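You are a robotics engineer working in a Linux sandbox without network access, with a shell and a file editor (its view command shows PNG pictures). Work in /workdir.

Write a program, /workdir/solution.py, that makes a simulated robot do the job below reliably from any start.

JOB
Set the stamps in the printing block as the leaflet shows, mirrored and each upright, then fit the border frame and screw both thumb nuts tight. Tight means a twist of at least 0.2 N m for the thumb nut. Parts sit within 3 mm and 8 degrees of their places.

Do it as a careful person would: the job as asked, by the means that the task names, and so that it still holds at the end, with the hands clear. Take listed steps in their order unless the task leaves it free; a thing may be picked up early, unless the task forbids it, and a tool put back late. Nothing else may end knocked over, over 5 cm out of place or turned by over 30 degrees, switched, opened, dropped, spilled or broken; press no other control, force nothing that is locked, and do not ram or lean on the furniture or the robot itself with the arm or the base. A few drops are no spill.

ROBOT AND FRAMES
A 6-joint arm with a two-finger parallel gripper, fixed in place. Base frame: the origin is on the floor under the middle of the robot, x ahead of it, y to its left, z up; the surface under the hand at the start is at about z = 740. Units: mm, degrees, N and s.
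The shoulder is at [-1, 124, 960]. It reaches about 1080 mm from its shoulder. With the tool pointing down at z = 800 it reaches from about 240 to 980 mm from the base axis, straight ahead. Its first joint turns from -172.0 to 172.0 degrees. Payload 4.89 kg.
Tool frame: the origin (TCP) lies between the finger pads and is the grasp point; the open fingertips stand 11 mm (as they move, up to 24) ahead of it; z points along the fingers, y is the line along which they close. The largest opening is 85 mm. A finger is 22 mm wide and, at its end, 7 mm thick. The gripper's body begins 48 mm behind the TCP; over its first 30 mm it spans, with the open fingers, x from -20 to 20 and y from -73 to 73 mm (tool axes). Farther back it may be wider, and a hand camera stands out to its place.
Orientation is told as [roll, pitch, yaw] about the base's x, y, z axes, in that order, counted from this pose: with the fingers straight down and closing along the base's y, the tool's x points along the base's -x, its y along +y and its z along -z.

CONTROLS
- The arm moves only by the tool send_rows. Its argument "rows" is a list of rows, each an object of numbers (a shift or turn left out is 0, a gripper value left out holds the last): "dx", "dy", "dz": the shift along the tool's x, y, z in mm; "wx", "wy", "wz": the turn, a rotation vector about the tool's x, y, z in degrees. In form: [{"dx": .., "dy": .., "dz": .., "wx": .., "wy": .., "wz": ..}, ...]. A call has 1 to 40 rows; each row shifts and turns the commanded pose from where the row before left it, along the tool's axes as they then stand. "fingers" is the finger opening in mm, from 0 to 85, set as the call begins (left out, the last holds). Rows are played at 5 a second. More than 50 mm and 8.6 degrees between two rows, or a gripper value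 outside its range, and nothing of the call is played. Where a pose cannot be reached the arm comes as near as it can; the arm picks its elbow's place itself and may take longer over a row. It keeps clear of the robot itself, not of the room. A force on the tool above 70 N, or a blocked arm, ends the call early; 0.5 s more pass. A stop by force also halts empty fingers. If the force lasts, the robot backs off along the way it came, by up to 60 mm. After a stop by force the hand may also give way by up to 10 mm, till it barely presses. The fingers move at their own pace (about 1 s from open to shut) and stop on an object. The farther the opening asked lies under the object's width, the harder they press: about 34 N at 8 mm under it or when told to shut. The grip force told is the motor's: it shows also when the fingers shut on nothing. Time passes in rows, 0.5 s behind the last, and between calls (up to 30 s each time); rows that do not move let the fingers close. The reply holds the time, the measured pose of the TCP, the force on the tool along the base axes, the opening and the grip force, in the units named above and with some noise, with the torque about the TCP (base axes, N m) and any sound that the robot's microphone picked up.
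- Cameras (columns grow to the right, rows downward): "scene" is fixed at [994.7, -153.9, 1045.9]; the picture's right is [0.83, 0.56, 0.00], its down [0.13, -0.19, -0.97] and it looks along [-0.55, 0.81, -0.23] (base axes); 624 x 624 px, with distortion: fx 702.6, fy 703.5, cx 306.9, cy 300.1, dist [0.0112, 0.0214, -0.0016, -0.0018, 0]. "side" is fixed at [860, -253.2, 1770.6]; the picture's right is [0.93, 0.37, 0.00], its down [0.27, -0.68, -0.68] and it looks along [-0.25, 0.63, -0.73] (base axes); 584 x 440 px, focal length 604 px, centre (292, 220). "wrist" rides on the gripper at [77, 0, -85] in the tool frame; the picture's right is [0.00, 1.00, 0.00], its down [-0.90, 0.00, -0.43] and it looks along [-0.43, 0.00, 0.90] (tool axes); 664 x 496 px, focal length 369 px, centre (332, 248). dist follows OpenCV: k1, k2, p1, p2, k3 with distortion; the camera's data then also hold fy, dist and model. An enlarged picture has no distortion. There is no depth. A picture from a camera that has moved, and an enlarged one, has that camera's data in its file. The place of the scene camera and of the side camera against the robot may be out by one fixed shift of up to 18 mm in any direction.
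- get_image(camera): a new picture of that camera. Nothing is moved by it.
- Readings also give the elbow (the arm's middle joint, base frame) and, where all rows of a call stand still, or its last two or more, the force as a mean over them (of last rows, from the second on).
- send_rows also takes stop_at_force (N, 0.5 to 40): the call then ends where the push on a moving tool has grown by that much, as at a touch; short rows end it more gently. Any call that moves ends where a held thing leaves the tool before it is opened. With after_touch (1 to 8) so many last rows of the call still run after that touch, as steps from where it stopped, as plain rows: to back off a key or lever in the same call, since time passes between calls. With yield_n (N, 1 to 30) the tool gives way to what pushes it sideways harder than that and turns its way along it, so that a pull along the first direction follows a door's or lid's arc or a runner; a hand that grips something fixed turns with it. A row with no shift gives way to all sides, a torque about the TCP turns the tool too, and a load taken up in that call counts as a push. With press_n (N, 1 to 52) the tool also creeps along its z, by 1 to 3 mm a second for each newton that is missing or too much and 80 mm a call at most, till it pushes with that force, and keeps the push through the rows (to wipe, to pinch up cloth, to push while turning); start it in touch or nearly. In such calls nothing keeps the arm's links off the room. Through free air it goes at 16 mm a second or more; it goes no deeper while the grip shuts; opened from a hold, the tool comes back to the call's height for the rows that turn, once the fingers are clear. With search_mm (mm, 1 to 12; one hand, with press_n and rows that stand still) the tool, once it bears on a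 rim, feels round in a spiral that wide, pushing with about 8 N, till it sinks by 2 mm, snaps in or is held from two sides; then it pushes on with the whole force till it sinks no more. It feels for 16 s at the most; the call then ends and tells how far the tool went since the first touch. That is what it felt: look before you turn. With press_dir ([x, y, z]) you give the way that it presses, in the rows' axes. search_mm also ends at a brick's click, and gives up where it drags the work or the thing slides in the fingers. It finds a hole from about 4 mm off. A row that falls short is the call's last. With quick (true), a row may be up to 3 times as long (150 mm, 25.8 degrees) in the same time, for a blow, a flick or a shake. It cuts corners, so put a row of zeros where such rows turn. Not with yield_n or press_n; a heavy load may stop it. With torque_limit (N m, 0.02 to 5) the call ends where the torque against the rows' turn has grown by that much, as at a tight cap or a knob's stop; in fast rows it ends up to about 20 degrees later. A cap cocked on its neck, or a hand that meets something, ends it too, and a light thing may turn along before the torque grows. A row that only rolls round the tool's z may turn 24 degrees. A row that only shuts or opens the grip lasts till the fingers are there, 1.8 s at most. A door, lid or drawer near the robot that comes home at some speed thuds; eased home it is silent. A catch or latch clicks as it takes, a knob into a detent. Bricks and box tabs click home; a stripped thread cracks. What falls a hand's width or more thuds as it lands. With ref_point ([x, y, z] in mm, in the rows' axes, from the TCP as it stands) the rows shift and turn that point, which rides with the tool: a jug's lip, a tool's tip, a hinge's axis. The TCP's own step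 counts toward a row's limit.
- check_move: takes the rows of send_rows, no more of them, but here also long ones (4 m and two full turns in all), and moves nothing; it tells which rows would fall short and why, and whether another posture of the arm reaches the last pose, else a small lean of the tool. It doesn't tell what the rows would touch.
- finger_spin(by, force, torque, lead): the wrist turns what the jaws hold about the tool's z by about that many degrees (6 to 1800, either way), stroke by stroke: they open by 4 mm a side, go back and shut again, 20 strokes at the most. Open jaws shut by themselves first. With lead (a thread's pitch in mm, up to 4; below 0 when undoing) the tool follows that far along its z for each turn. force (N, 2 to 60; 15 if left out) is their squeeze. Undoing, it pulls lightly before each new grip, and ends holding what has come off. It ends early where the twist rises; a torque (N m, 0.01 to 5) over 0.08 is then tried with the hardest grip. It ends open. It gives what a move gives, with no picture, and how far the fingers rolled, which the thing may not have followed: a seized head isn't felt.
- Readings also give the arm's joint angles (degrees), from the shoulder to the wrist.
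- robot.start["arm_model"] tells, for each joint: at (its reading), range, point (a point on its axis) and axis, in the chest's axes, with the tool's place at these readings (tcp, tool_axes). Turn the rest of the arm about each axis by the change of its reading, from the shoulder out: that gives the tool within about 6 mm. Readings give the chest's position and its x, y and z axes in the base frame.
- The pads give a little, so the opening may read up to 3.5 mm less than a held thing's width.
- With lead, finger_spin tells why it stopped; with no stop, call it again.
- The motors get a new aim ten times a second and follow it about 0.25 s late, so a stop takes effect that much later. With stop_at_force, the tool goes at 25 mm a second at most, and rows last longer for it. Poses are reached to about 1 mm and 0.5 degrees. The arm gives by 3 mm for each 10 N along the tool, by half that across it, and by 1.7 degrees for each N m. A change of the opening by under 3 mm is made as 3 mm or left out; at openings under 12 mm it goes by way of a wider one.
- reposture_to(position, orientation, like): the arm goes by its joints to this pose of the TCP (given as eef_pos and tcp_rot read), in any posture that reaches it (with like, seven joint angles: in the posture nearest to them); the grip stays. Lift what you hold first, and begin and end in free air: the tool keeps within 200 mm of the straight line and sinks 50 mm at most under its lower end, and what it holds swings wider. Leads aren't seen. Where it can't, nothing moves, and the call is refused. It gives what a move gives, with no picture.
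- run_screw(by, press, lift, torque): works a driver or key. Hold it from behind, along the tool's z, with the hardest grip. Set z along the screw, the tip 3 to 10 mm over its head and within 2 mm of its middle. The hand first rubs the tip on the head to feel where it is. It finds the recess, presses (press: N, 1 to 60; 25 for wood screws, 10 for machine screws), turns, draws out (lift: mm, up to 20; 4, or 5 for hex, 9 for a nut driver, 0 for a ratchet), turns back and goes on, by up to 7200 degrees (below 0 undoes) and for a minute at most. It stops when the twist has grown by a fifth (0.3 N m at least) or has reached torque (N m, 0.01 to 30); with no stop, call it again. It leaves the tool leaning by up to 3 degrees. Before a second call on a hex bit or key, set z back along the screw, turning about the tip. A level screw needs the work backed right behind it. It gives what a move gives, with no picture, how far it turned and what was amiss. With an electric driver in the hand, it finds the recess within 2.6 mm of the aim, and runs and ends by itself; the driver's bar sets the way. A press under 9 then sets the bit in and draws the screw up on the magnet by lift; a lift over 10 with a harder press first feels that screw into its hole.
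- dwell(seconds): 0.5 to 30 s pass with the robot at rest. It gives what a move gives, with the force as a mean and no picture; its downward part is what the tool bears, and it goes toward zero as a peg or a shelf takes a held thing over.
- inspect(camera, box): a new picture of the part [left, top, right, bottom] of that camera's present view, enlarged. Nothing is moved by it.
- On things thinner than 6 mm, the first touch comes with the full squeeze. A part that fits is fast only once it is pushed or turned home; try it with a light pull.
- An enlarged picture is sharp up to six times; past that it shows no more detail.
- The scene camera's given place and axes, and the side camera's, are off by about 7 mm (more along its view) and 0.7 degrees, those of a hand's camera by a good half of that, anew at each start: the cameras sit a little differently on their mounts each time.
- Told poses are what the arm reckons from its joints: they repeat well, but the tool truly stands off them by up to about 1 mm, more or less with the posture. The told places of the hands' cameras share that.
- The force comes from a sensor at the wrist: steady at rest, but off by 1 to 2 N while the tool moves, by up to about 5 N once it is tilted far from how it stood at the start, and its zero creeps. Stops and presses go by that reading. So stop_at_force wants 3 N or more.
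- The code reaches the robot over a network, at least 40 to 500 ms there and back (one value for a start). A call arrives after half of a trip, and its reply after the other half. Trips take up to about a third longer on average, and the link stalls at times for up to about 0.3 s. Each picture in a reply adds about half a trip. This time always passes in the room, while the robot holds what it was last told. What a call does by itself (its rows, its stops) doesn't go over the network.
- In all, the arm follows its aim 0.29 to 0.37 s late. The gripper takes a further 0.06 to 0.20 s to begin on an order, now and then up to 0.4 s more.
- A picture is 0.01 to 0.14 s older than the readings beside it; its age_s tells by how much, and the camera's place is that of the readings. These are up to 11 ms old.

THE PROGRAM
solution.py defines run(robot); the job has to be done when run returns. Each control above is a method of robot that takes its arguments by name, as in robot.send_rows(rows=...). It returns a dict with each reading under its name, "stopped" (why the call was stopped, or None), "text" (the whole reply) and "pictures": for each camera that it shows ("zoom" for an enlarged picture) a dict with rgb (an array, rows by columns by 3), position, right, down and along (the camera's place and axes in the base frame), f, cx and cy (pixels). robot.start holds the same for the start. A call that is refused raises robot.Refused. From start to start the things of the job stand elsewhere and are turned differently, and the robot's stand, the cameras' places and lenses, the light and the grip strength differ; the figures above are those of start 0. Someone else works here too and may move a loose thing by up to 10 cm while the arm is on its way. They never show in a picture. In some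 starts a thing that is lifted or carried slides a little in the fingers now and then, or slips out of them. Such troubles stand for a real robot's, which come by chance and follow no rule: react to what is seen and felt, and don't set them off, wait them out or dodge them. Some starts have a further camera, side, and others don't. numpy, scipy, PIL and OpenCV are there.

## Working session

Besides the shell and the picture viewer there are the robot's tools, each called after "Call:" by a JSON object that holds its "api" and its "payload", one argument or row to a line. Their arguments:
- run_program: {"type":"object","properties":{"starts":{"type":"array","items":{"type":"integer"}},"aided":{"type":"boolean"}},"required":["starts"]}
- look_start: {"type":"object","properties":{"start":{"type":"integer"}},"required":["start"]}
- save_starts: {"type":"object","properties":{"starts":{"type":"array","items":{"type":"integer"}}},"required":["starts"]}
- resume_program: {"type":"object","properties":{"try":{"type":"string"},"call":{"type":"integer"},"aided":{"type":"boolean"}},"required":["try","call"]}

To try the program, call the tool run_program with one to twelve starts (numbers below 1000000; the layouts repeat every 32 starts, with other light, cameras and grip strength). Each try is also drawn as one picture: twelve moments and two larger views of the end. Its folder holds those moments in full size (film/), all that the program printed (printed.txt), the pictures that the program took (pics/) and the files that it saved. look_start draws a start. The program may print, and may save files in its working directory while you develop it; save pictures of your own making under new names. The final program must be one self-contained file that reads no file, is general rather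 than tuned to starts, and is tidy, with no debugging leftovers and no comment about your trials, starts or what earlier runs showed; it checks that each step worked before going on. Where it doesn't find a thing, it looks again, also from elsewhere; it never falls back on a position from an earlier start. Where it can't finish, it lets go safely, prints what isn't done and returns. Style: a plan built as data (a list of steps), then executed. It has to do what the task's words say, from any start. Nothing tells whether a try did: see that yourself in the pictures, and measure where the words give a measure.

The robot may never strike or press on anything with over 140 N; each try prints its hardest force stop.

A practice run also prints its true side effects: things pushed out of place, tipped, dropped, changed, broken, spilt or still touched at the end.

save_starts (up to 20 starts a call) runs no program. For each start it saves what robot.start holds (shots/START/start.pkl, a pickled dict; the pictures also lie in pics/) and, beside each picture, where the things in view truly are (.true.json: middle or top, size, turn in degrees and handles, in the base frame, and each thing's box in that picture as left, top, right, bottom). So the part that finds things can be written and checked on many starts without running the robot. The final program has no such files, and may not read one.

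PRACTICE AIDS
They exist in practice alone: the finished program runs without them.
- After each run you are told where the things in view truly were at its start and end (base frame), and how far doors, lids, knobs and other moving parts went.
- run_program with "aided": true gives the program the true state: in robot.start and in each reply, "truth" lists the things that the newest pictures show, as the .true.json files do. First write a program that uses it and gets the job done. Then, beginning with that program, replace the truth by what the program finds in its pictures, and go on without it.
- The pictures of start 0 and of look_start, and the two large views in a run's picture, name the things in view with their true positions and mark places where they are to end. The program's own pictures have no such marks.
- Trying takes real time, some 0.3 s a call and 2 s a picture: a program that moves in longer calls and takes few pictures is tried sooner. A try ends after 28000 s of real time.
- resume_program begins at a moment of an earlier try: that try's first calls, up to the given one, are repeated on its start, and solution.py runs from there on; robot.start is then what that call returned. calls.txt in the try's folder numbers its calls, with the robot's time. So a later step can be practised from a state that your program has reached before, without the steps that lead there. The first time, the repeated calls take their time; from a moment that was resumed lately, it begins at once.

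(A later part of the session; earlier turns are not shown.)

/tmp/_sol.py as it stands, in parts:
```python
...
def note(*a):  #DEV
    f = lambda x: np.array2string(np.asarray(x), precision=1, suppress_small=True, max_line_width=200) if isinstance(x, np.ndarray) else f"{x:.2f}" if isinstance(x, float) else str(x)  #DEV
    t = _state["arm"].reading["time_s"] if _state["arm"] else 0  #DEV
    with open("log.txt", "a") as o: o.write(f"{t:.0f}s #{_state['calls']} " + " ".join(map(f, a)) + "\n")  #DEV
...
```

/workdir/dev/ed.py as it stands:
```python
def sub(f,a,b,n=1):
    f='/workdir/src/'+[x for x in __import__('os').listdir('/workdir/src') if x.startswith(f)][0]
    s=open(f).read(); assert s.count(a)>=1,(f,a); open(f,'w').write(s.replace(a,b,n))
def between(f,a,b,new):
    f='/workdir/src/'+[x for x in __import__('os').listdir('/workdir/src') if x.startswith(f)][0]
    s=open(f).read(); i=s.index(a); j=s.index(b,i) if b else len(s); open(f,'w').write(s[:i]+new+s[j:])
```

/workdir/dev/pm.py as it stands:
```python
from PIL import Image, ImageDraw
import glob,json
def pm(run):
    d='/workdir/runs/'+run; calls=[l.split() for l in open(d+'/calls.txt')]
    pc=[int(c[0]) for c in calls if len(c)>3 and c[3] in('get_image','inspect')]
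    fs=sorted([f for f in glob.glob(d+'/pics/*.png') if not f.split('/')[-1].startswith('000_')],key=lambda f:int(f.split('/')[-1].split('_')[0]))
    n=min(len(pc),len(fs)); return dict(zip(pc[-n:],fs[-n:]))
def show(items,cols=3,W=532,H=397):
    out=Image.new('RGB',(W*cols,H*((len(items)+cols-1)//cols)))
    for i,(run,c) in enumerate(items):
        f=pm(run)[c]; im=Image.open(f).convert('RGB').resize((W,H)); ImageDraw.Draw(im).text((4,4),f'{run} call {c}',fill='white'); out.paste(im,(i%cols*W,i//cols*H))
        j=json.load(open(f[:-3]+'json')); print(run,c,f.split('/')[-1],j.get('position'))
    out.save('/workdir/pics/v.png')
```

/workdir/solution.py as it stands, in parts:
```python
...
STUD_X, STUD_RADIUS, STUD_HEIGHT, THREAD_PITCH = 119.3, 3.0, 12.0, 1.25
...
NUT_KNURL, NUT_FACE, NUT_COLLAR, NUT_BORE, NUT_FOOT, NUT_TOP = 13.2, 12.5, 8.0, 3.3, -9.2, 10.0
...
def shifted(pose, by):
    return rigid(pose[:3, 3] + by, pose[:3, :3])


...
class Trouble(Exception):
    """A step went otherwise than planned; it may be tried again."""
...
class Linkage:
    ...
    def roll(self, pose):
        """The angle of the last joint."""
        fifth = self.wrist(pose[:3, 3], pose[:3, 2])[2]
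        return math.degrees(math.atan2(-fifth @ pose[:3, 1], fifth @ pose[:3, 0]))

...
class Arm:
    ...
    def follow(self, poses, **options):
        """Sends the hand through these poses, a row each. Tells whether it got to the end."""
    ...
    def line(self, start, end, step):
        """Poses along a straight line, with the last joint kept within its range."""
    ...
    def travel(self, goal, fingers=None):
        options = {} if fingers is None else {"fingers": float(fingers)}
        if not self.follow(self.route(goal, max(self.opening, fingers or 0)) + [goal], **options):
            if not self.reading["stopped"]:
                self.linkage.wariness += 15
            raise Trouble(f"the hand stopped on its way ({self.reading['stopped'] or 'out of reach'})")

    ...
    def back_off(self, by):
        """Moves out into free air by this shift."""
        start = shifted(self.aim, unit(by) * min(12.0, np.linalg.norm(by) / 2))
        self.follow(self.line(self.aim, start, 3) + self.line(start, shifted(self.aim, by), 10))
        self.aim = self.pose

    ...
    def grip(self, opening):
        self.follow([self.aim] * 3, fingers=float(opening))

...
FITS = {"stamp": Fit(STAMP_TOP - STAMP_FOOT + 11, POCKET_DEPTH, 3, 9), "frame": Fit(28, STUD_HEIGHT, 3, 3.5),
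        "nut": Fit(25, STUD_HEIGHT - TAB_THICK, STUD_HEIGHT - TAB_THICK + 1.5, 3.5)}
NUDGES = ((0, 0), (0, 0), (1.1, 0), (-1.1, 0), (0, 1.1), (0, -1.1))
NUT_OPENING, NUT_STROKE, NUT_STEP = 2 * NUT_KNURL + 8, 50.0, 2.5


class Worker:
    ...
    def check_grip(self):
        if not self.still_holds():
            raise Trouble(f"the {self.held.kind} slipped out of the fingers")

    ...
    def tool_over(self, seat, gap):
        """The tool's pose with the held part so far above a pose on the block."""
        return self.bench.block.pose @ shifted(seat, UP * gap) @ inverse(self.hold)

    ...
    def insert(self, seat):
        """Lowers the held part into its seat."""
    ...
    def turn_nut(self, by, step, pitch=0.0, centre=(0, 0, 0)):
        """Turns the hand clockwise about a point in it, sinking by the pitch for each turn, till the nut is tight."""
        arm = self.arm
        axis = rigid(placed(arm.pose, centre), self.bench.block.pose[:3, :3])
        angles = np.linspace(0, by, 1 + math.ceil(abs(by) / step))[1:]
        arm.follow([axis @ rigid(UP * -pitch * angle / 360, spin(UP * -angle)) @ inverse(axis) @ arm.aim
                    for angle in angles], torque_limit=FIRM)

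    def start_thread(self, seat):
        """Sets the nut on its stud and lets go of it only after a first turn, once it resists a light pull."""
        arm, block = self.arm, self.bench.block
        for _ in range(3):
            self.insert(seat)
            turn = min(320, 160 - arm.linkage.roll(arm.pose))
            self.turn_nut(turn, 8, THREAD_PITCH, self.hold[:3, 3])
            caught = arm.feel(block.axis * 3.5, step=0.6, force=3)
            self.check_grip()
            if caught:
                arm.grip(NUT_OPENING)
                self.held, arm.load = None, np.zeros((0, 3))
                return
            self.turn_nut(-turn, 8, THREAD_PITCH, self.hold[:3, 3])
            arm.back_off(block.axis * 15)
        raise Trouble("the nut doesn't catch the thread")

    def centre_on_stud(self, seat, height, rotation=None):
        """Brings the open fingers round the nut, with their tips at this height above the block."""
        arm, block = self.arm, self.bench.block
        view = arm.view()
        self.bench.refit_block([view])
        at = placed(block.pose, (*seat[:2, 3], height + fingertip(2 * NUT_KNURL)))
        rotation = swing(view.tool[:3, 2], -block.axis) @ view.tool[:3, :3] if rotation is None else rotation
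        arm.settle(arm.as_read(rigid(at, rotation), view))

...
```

```bash
cd /workdir/dev; python3 - <<'E'
from ed import *
between('p7','    def start_thread(self, seat):','    def centre_on_stud','''    def resists_pull(self, free):
        """Draws the nut up by millimetres. Tells whether the hand comes to bear more than with the nut hanging free."""
        arm, axis, start = self.arm, self.bench.block.axis, self.arm.aim
        for _ in range(9):
            arm.follow([shifted(arm.aim, axis)] * 3)
            self.check_grip()
            note("pull", free, arm.reading["force"])  #DEV
            if (free - arm.reading["force"]) @ axis > LIGHT_PULL:
                arm.follow(arm.line(arm.aim, start, 2))
                return True
        return False

    def start_thread(self, seat):
        """Sets the nut on its stud and lets go of it only after a first turn, once it resists a light pull."""
        arm, block = self.arm, self.bench.block
        for _ in range(3):
            arm.travel(self.tool_over(seat, FITS["nut"].clear))
            arm.follow([arm.aim] * 3)
            free = np.array(arm.reading["force"])
            self.insert(seat)
            turn = min(320, 160 - arm.linkage.roll(arm.pose))
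            self.turn_nut(turn, 8, THREAD_PITCH, self.hold[:3, 3])
            note("started", turn, arm.reading["stopped"], arm.reading["force"], arm.opening)  #DEV
            if self.resists_pull(free):
                arm.grip(NUT_OPENING)
                self.held, arm.load = None, np.zeros((0, 3))
                return
            self.turn_nut(-turn, 8, THREAD_PITCH, self.hold[:3, 3])
            arm.back_off(block.axis * 10)
        raise Trouble("the nut doesn't catch the thread")

''')
sub('p7','NUT_OPENING, NUT_STROKE, NUT_STEP = 2 * NUT_KNURL + 8, 50.0, 2.5\n','NUT_OPENING, NUT_STROKE, NUT_STEP = 2 * NUT_KNURL + 8, 50.0, 2.5\nLIGHT_PULL = 2.5  # N\n')
E
python3 final.py; diff final_v2.py ../solution.py; sed -n '/    def route/,/^$/p' ../solution.py; sed -n '/    def inspect/,/^$/p;/    def check_fitted/,/^$/p;/    def sits_right/,/^$/p' ../solution.py; grep -n "didn't close properly" -B12 -A4 ../solution.py; awk '{print $1,$2,$4}' ../runs/025_start95/calls.txt | awk '{k=$3; if(k=="get_image") printf "%s(%d) ", $1,$2}'
```

```text
unused local find_work {'step'}
unused local inspect {'step'}
2003 lines
1599a1600
> LIGHT_PULL = 2.5  # N
1851a1853,1863
>     def resists_pull(self, free):
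>         """Draws the nut up by millimetres. Tells whether the hand comes to bear more than with the nut hanging free."""
>         arm, axis, start = self.arm, self.bench.block.axis, self.arm.aim
>         for _ in range(9):
>             arm.follow([shifted(arm.aim, axis)] * 3)
>             self.check_grip()
>             if (free - arm.reading["force"]) @ axis > LIGHT_PULL:
>                 arm.follow(arm.line(arm.aim, start, 2))
>                 return True
>         return False
> 
1855a1868,1870
>             arm.travel(self.tool_over(seat, FITS["nut"].clear))
>             arm.follow([arm.aim] * 3)
>             free = np.array(arm.reading["force"])
1859,1861c1874
<             caught = arm.feel(block.axis * 3.5, step=0.6, force=3)
<             self.check_grip()
<             if caught:
---
>             if self.resists_pull(free):
1866c1879
<             arm.back_off(block.axis * 15)
---
>             arm.back_off(block.axis * 10)
    def route(self, goal, opening):
        """Rows to the goal: up, across above everything and down; by way of open space if need be."""
        ways, least = [[self.aim, goal]], min(0.0, self.linkage.leeway(self.aim) - 1)
        if self.room:
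            hub = self.linkage.base + 560 * level(bearing(self.room.board[:3, 3] - self.linkage.base))
            at_hub = [self.linkage.pose(hub, end[:3, 2], self.linkage.roll(end)) for end in (self.aim, goal)]
            ways.append([self.aim, *at_hub, goal])
        for way in ways:
            height = min(self.aim[2, 3], goal[2, 3])
            for _ in range(4):
                heights = [max(height, self.aim[2, 3]), *[height] * (len(way) - 2), max(height, goal[2, 3])]
                stops = [shifted(pose, UP * (z - pose[2, 3])) for pose, z in zip(way, heights)]
                across = [stops[0]] + [pose for a, b in zip(stops, stops[1:]) for pose in self.line(a, b, 45)]
                lacking = [(self.shortfall(pose, opening), pose[2, 3]) for pose in across]
                needed = max([z + lack for lack, z in lacking if lack > 0], default=None)
                if needed is None and min(map(self.linkage.leeway, across)) > least:
                    rise, sink = [self.line(a, b, 30) + [b] if apart(a, b)[0] > 0.1 else []
                                  for a, b in ((self.aim, stops[0]), (stops[-1], goal))]
                    return rise + across[1:] + [stops[-1]] + sink
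                if needed is None or needed > self.room.table + 380:
                    break
                height = needed + 3
        raise NoWay("there is no clear way for the hand")

    def sits_right(self, part, views):
        """Whether a fitted part shows at its seat."""
        seat = self.block.pose @ part.seat
        freedom = (2, 2, 2 if len(facing_views(views, seat[:3, 3], 3)) == 3 else 0.3, 1, 1, 4)
        pose, share = refine(part.shape, seat, views, (3, 2, 1.5, 1), freedom, self.others(part), seat[:3, :3])
        part.pose = pose
        return share > 0.45 and is_at(part, seat)

    def check_fitted(self):
        """Forgets the fitted parts that aren't at their seats. Tells whether all of them are."""
        views = self.views_of_block()
        if not self.refit_block(views):
            raise Trouble("the block is no longer where it was")
        astray = [part for part in self.fitted
                  if not (self.sits_right(part, views[1:]) or self.sits_right(part, self.views_of_seat(part)))]
        for part in astray:
            self.forget(part)
        return not astray

    def inspect(self, step):
        if not self.bench.check_fitted():
            raise Trouble("a part doesn't sit in its place")

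1630-        arm.settle(shifted(goal, way))
1631-        if arm.feel(-way, step=2.5):
1632-            if np.linalg.norm(arm.pose[:3, 3] - goal[:3, 3]) > 3:
1633-                arm.back_off(way)
1634-                raise Trouble(f"the fingers met something on their way to the {part.kind}")
1635-            arm.back_off(way / HOVER * 1.2)
1636-        else:
1637-            arm.settle(goal)
1638-        self.origin, self.hold = arm.pose, inverse(arm.pose) @ goal @ inverse(grasp.tool)
1639-        arm.grip(0)
1640-        if abs(arm.opening - width) > 2.5:
1641-            self.release(grasp.opening, way)
1642:            raise Trouble(f"the fingers didn't close properly on the {part.kind}")
1643-        if arm.feel(way * 0.12, step=2, force=10) and arm.opening > width - 2.5:
1644-            self.release(grasp.opening, way)
1645-            raise Trouble(f"the {part.kind} is stuck")
1646-        self.planner.failures.pop()
5(9) 7(12) 9(15) 11(18) 13(21) 15(24) 17(28) 19(31) 21(39) 24(42) 27(47) 30(51) 33(59) 36(65) 121(234) 127(244) 136(260) 158(302) 163(311) 172(326) 191(372) 195(379) 202(392) 226(440) 231(448) 237(460) 311(619) 317(628) 326(644) 347(692) 351(699) 358(712) 377(756) 383(766) 390(779) 459(889) 482(939) 485(945) 494(961) 515(1002) 521(1012) 527(1023) 548(1067) 551(1072) 560(1088) 580(1126) 584(1133) 591(1145) 611(1192) 615(1199) 624(1214) 645(1257) 651(1267) 660(1283) 681(1322) 686(1330) 692(1339) 697(1348) 705(1359) 708(1365) 717(1381) 725(1391) 783(1471) 853(1643) 903(1782) 908(1791) 917(1807) 925(1817) 946(1858) 952(1866) 964(1886) 983(1924) 987(1930) 993(1947) 999(2017) 1007(2091) 1012(2101) 1073(2191) 1100(2243) 1106(2252) 1115(2273) 1119(2339) 1127(2414) 1132(2424) 1194(2514) 1207(2532) 
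```

View /workdir/runs/025_start95/film.png

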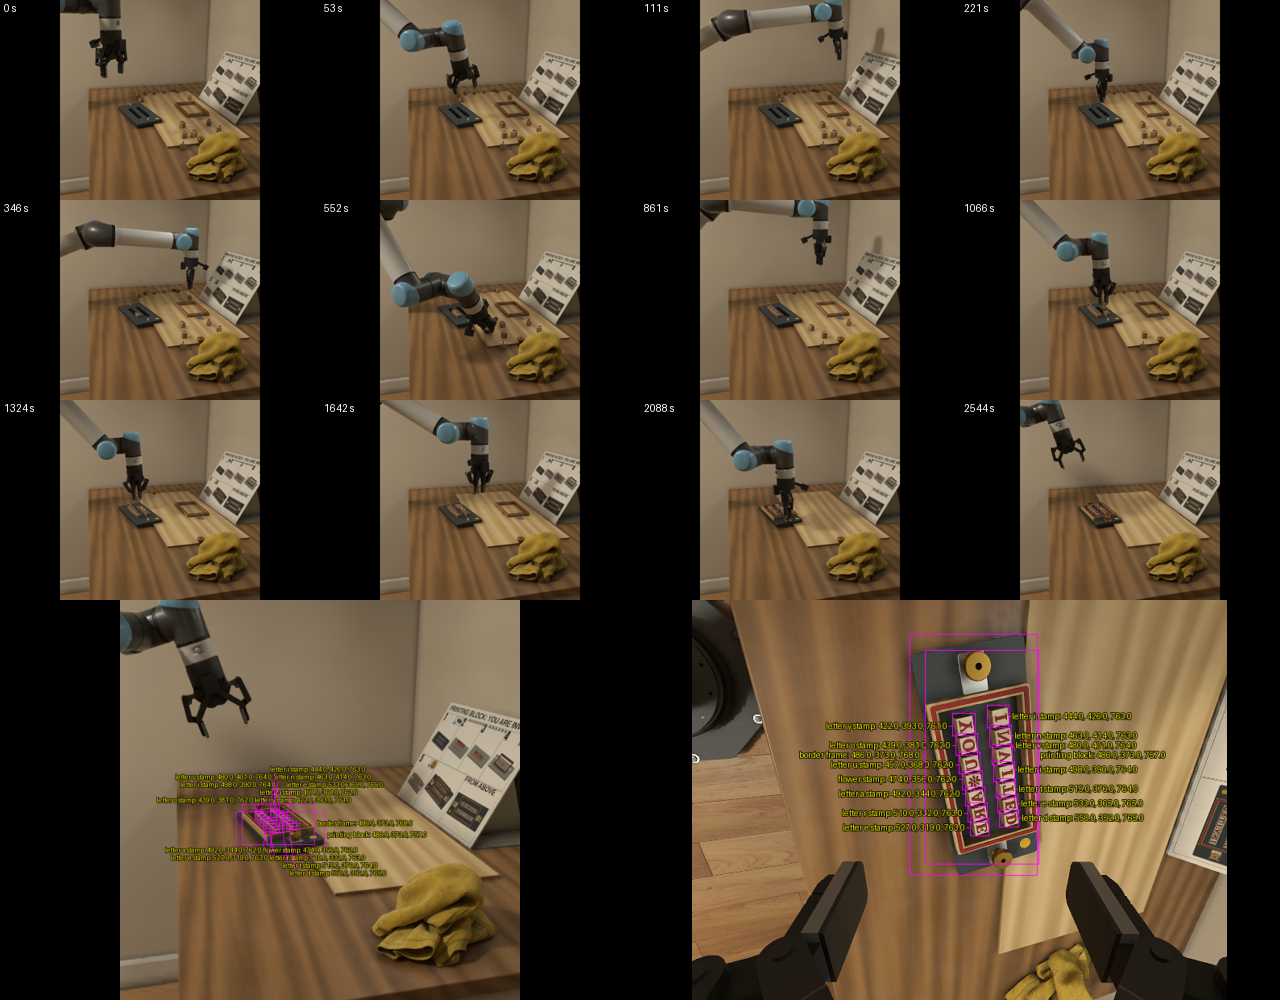

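```bash
cd /workdir/dev; cp ../solution.py final_v3.py; python3 - <<'E'
from pm import *
M=pm('025_start95'); print([c for c in M if 700<c<910])
ks=[c for c in M if 716<c<740][:9]+[783,853]
show([('025_start95',c) for c in ks+[903]],cols=4,W=400,H=300)
E
```

```text
[704, 705, 708, 717, 718, 720, 722, 724, 725, 727, 729, 731, 733, 734, 736, 737, 739, 740, 742, 743, 745, 746, 748, 749, 751, 752, 754, 755, 757, 758, 760, 761, 763, 764, 766, 767, 769, 770, 772, 773, 775, 776, 778, 780, 782, 783, 785, 787, 789, 791, 793, 795, 797, 799, 801, 803, 804, 806, 807, 809, 810, 812, 813, 815, 816, 818, 819, 821, 822, 824, 825, 827, 828, 830, 831, 833, 834, 836, 837, 839, 840, 842, 843, 845, 846, 848, 850, 852, 853, 855, 857, 859, 861, 863, 865, 867, 880, 888, 890, 892, 894, 902, 903, 908]
025_start95 717 773_wrist.png [376.8, 463.9, 916.6]
025_start95 718 774_zoom.png [376.8, 463.9, 916.5]
025_start95 720 776_zoom.png [455.7, 332.0, 966.4]
025_start95 722 778_zoom.png [456.2, 332.4, 967.2]
025_start95 724 780_zoom.png [523.5, 430.9, 973.7]
025_start95 725 781_wrist.png [523.5, 430.8, 973.8]
025_start95 727 784_zoom.png [545.5, 485.6, 918.6]
025_start95 729 786_zoom.png [405.2, 506.4, 918.8]
025_start95 731 788_zoom.png [360.0, 372.8, 917.8]
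025_start95 783 841_wrist.png [522.5, 430.8, 973.9]
025_start95 853 913_wrist.png [523.5, 430.4, 974.4]
025_start95 903 964_wrist.png [392.5, 452.4, 907.3]
```

View /workdir/pics/v.png

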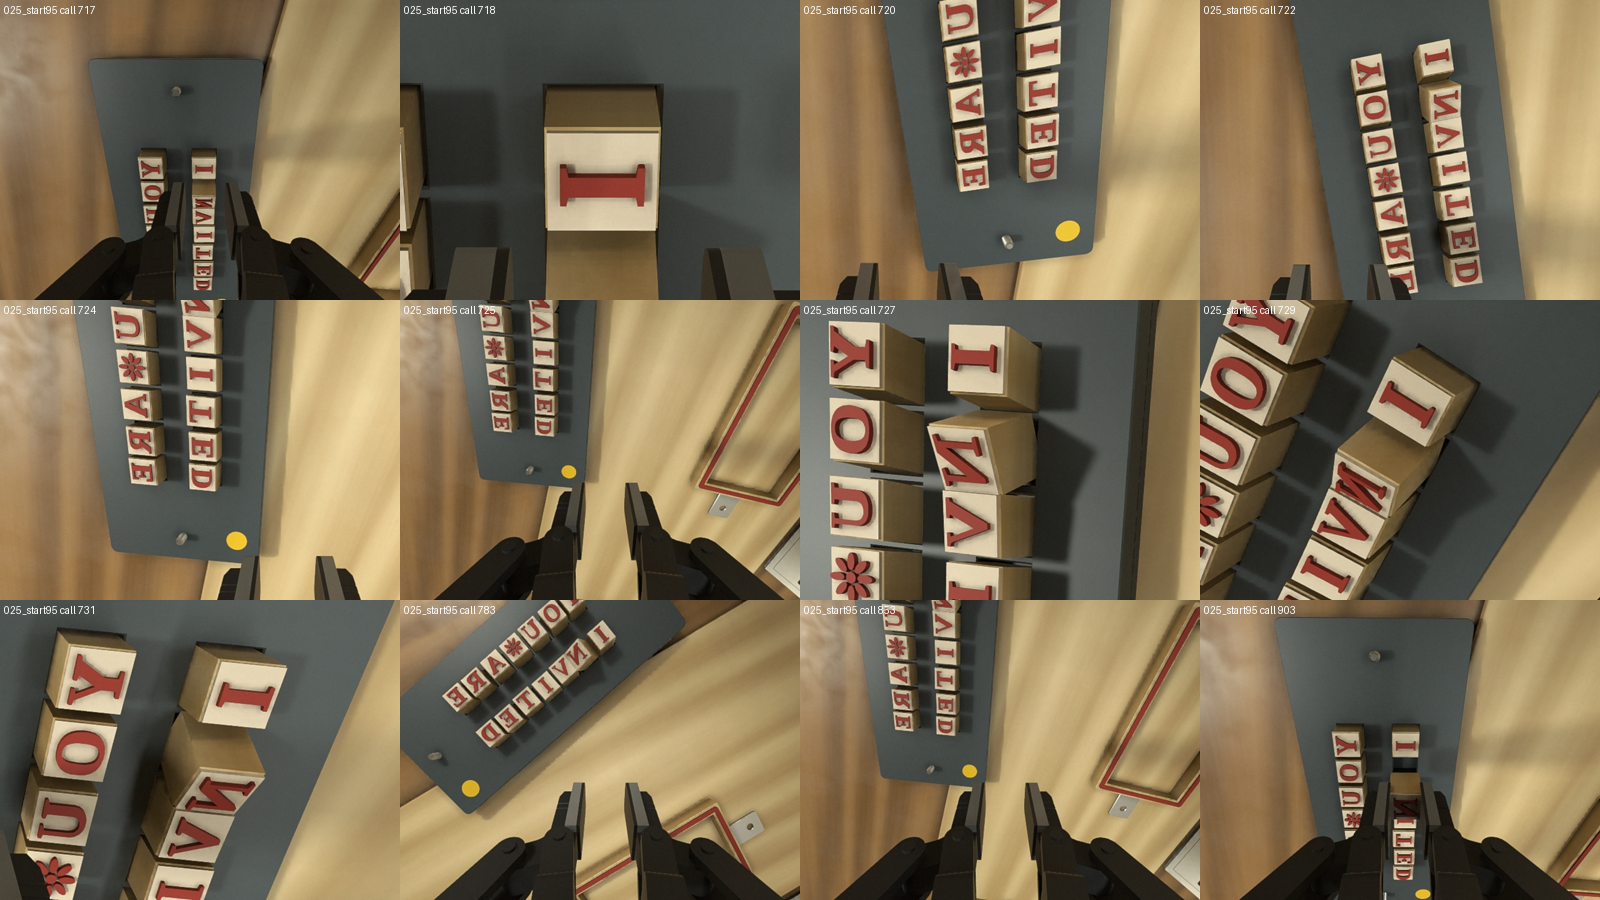

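Call:
{"api": "run_program", "payload": {
  "starts": [42,39],
  "aided": false
}}

```text
start 42: the program ran to its end; ended at 1908 s after 883 calls; force stops 0; side effects: none; picture: runs/027_start42/film.png
truly, at the start (base frame, mm): printing block middle [478.0, 383.0, 759.0], turned 48.0 degrees; letter y stamp middle [824.0, 363.0, 761.0], turned 33.0 degrees; letter o stamp middle [297.0, 583.0, 761.0], turned 63.0 degrees; letter u stamp middle [794.0, 308.0, 753.0], turned 152.0 degrees; flower stamp middle [351.0, 816.0, 761.0], turned 69.0 degrees; letter a stamp middle [504.0, 767.0, 761.0], turned -97.0 degrees; letter r stamp middle [652.0, 342.0, 761.0], turned 94.0 degrees; letter e stamp middle [691.0, 482.0, 761.0], turned -102.0 degrees; letter i stamp middle [736.0, 305.0, 761.0], turned 134.0 degrees; letter n stamp middle [707.0, 385.0, 761.0], turned -59.0 degrees; letter v stamp middle [428.0, 790.0, 761.0], turned 7.0 degrees; letter i stamp middle [323.0, 609.0, 761.0], turned 91.0 degrees; letter t stamp middle [264.0, 637.0, 761.0], turned 80.0 degrees; letter e stamp middle [218.0, 649.0, 761.0], turned -173.0 degrees; letter d stamp middle [691.0, 325.0, 761.0], turned 33.0 degrees; border frame middle [567.0, 595.0, 756.0], turned -45.0 degrees
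truly, at the end (base frame, mm): printing block middle [477.0, 383.0, 759.0], turned 47.0 degrees; letter y stamp middle [506.0, 444.0, 766.0], turned 47.0 degrees; letter o stamp middle [492.0, 427.0, 766.0], turned -133.0 degrees; letter u stamp middle [477.0, 412.0, 765.0], turned 48.0 degrees; flower stamp middle [463.0, 396.0, 765.0], turned -133.0 degrees; letter a stamp middle [448.0, 381.0, 764.0], turned 48.0 degrees; letter r stamp middle [433.0, 364.0, 764.0], turned 47.0 degrees; letter e stamp middle [419.0, 349.0, 764.0], turned 47.0 degrees; letter i stamp middle [537.0, 417.0, 766.0], turned -133.0 degrees; letter n stamp middle [522.0, 400.0, 766.0], turned 47.0 degrees; letter v stamp middle [506.0, 384.0, 765.0], turned 47.0 degrees; letter i stamp middle [492.0, 368.0, 765.0], turned -133.0 degrees; letter t stamp middle [477.0, 352.0, 764.0], turned 48.0 degrees; letter e stamp middle [463.0, 336.0, 764.0], turned 47.0 degrees; letter d stamp middle [448.0, 321.0, 764.0], turned 47.0 degrees; border frame middle [477.0, 382.0, 769.0], turned 47.0 degrees
The nut bears a twist of 0.35 N m.
The nut bears a twist of 0.37 N m.
All steps are done.

start 39: the program ran to its end; ended at 2146 s after 1120 calls; force stops 0; side effects: none; picture: runs/027_start39/film.png
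truly, at the start (base frame, mm): printing block middle [461.0, 419.0, 761.0], turned -45.0 degrees; letter y stamp middle [748.0, 187.0, 749.0], turned -175.0 degrees; letter o stamp middle [316.0, 788.0, 753.0], turned -50.0 degrees; letter u stamp middle [478.0, 282.0, 753.0], turned -114.0 degrees; flower stamp middle [361.0, 706.0, 761.0], turned 76.0 degrees; letter a stamp middle [421.0, 632.0, 761.0], turned -116.0 degrees; letter r stamp middle [760.0, 312.0, 761.0], turned 170.0 degrees; letter e stamp middle [702.0, 517.0, 761.0], turned 21.0 degrees; letter i stamp middle [624.0, 264.0, 761.0], turned 27.0 degrees; letter n stamp middle [805.0, 347.0, 761.0], turned 29.0 degrees; letter v stamp middle [299.0, 499.0, 761.0], turned 6.0 degrees; letter i stamp middle [196.0, 600.0, 761.0], turned -132.0 degrees; letter t stamp middle [301.0, 704.0, 761.0], turned -44.0 degrees; letter e stamp middle [232.0, 569.0, 761.0], turned -46.0 degrees; letter d stamp middle [674.0, 196.0, 761.0], turned -149.0 degrees; border frame middle [589.0, 507.0, 756.0], turned 138.0 degrees
truly, at the end (base frame, mm): printing block middle [461.0, 418.0, 761.0], turned -45.0 degrees; letter y stamp middle [520.0, 387.0, 767.0], turned -45.0 degrees; letter o stamp middle [505.0, 403.0, 767.0], turned 135.0 degrees; letter u stamp middle [490.0, 417.0, 767.0], turned -45.0 degrees; flower stamp middle [475.0, 432.0, 767.0], turned 135.0 degrees; letter a stamp middle [460.0, 447.0, 767.0], turned -45.0 degrees; letter r stamp middle [445.0, 463.0, 767.0], turned -45.0 degrees; letter e stamp middle [416.0, 435.0, 767.0], turned -45.0 degrees; letter i stamp middle [493.0, 358.0, 767.0], turned 135.0 degrees; letter n stamp middle [477.0, 374.0, 767.0], turned -45.0 degrees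; letter v stamp middle [462.0, 389.0, 767.0], turned -45.0 degrees; letter i stamp middle [446.0, 404.0, 767.0], turned -45.0 degrees; letter t stamp middle [431.0, 420.0, 767.0], turned -45.0 degrees; letter e stamp middle [429.0, 478.0, 767.0], turned -45.0 degrees; letter d stamp middle [401.0, 450.0, 767.0], turned -45.0 degrees; border frame middle [460.0, 419.0, 771.0], turned -45.0 degrees
set the stamp D in row 2, pocket 1: the hand stopped on its way (stopped in row 19: the held thing left the tool; the commanded pose is now the measured one)
The nut bears a twist of 0.40 N m.
The nut bears a twist of 0.35 N m.
All steps are done.
```

```bash
cd /workdir; diff solution.py dev/final_v3.py && echo same; ls runs | sed 's/.*start//' | sort -n | uniq | tr '\n' ' '; ls runs | tail -4
```

```text
same
0 1 2 3 4 5 6 7 8 9 10 11 12 13 14 15 16 17 18 19 20 21 22 24 29 31 33 34 36 39 40 41 42 43 45 46 47 51 55 56 57 58 59 60 61 62 63 64 68 95 025_start95
026_start42
027_start39
027_start42
```

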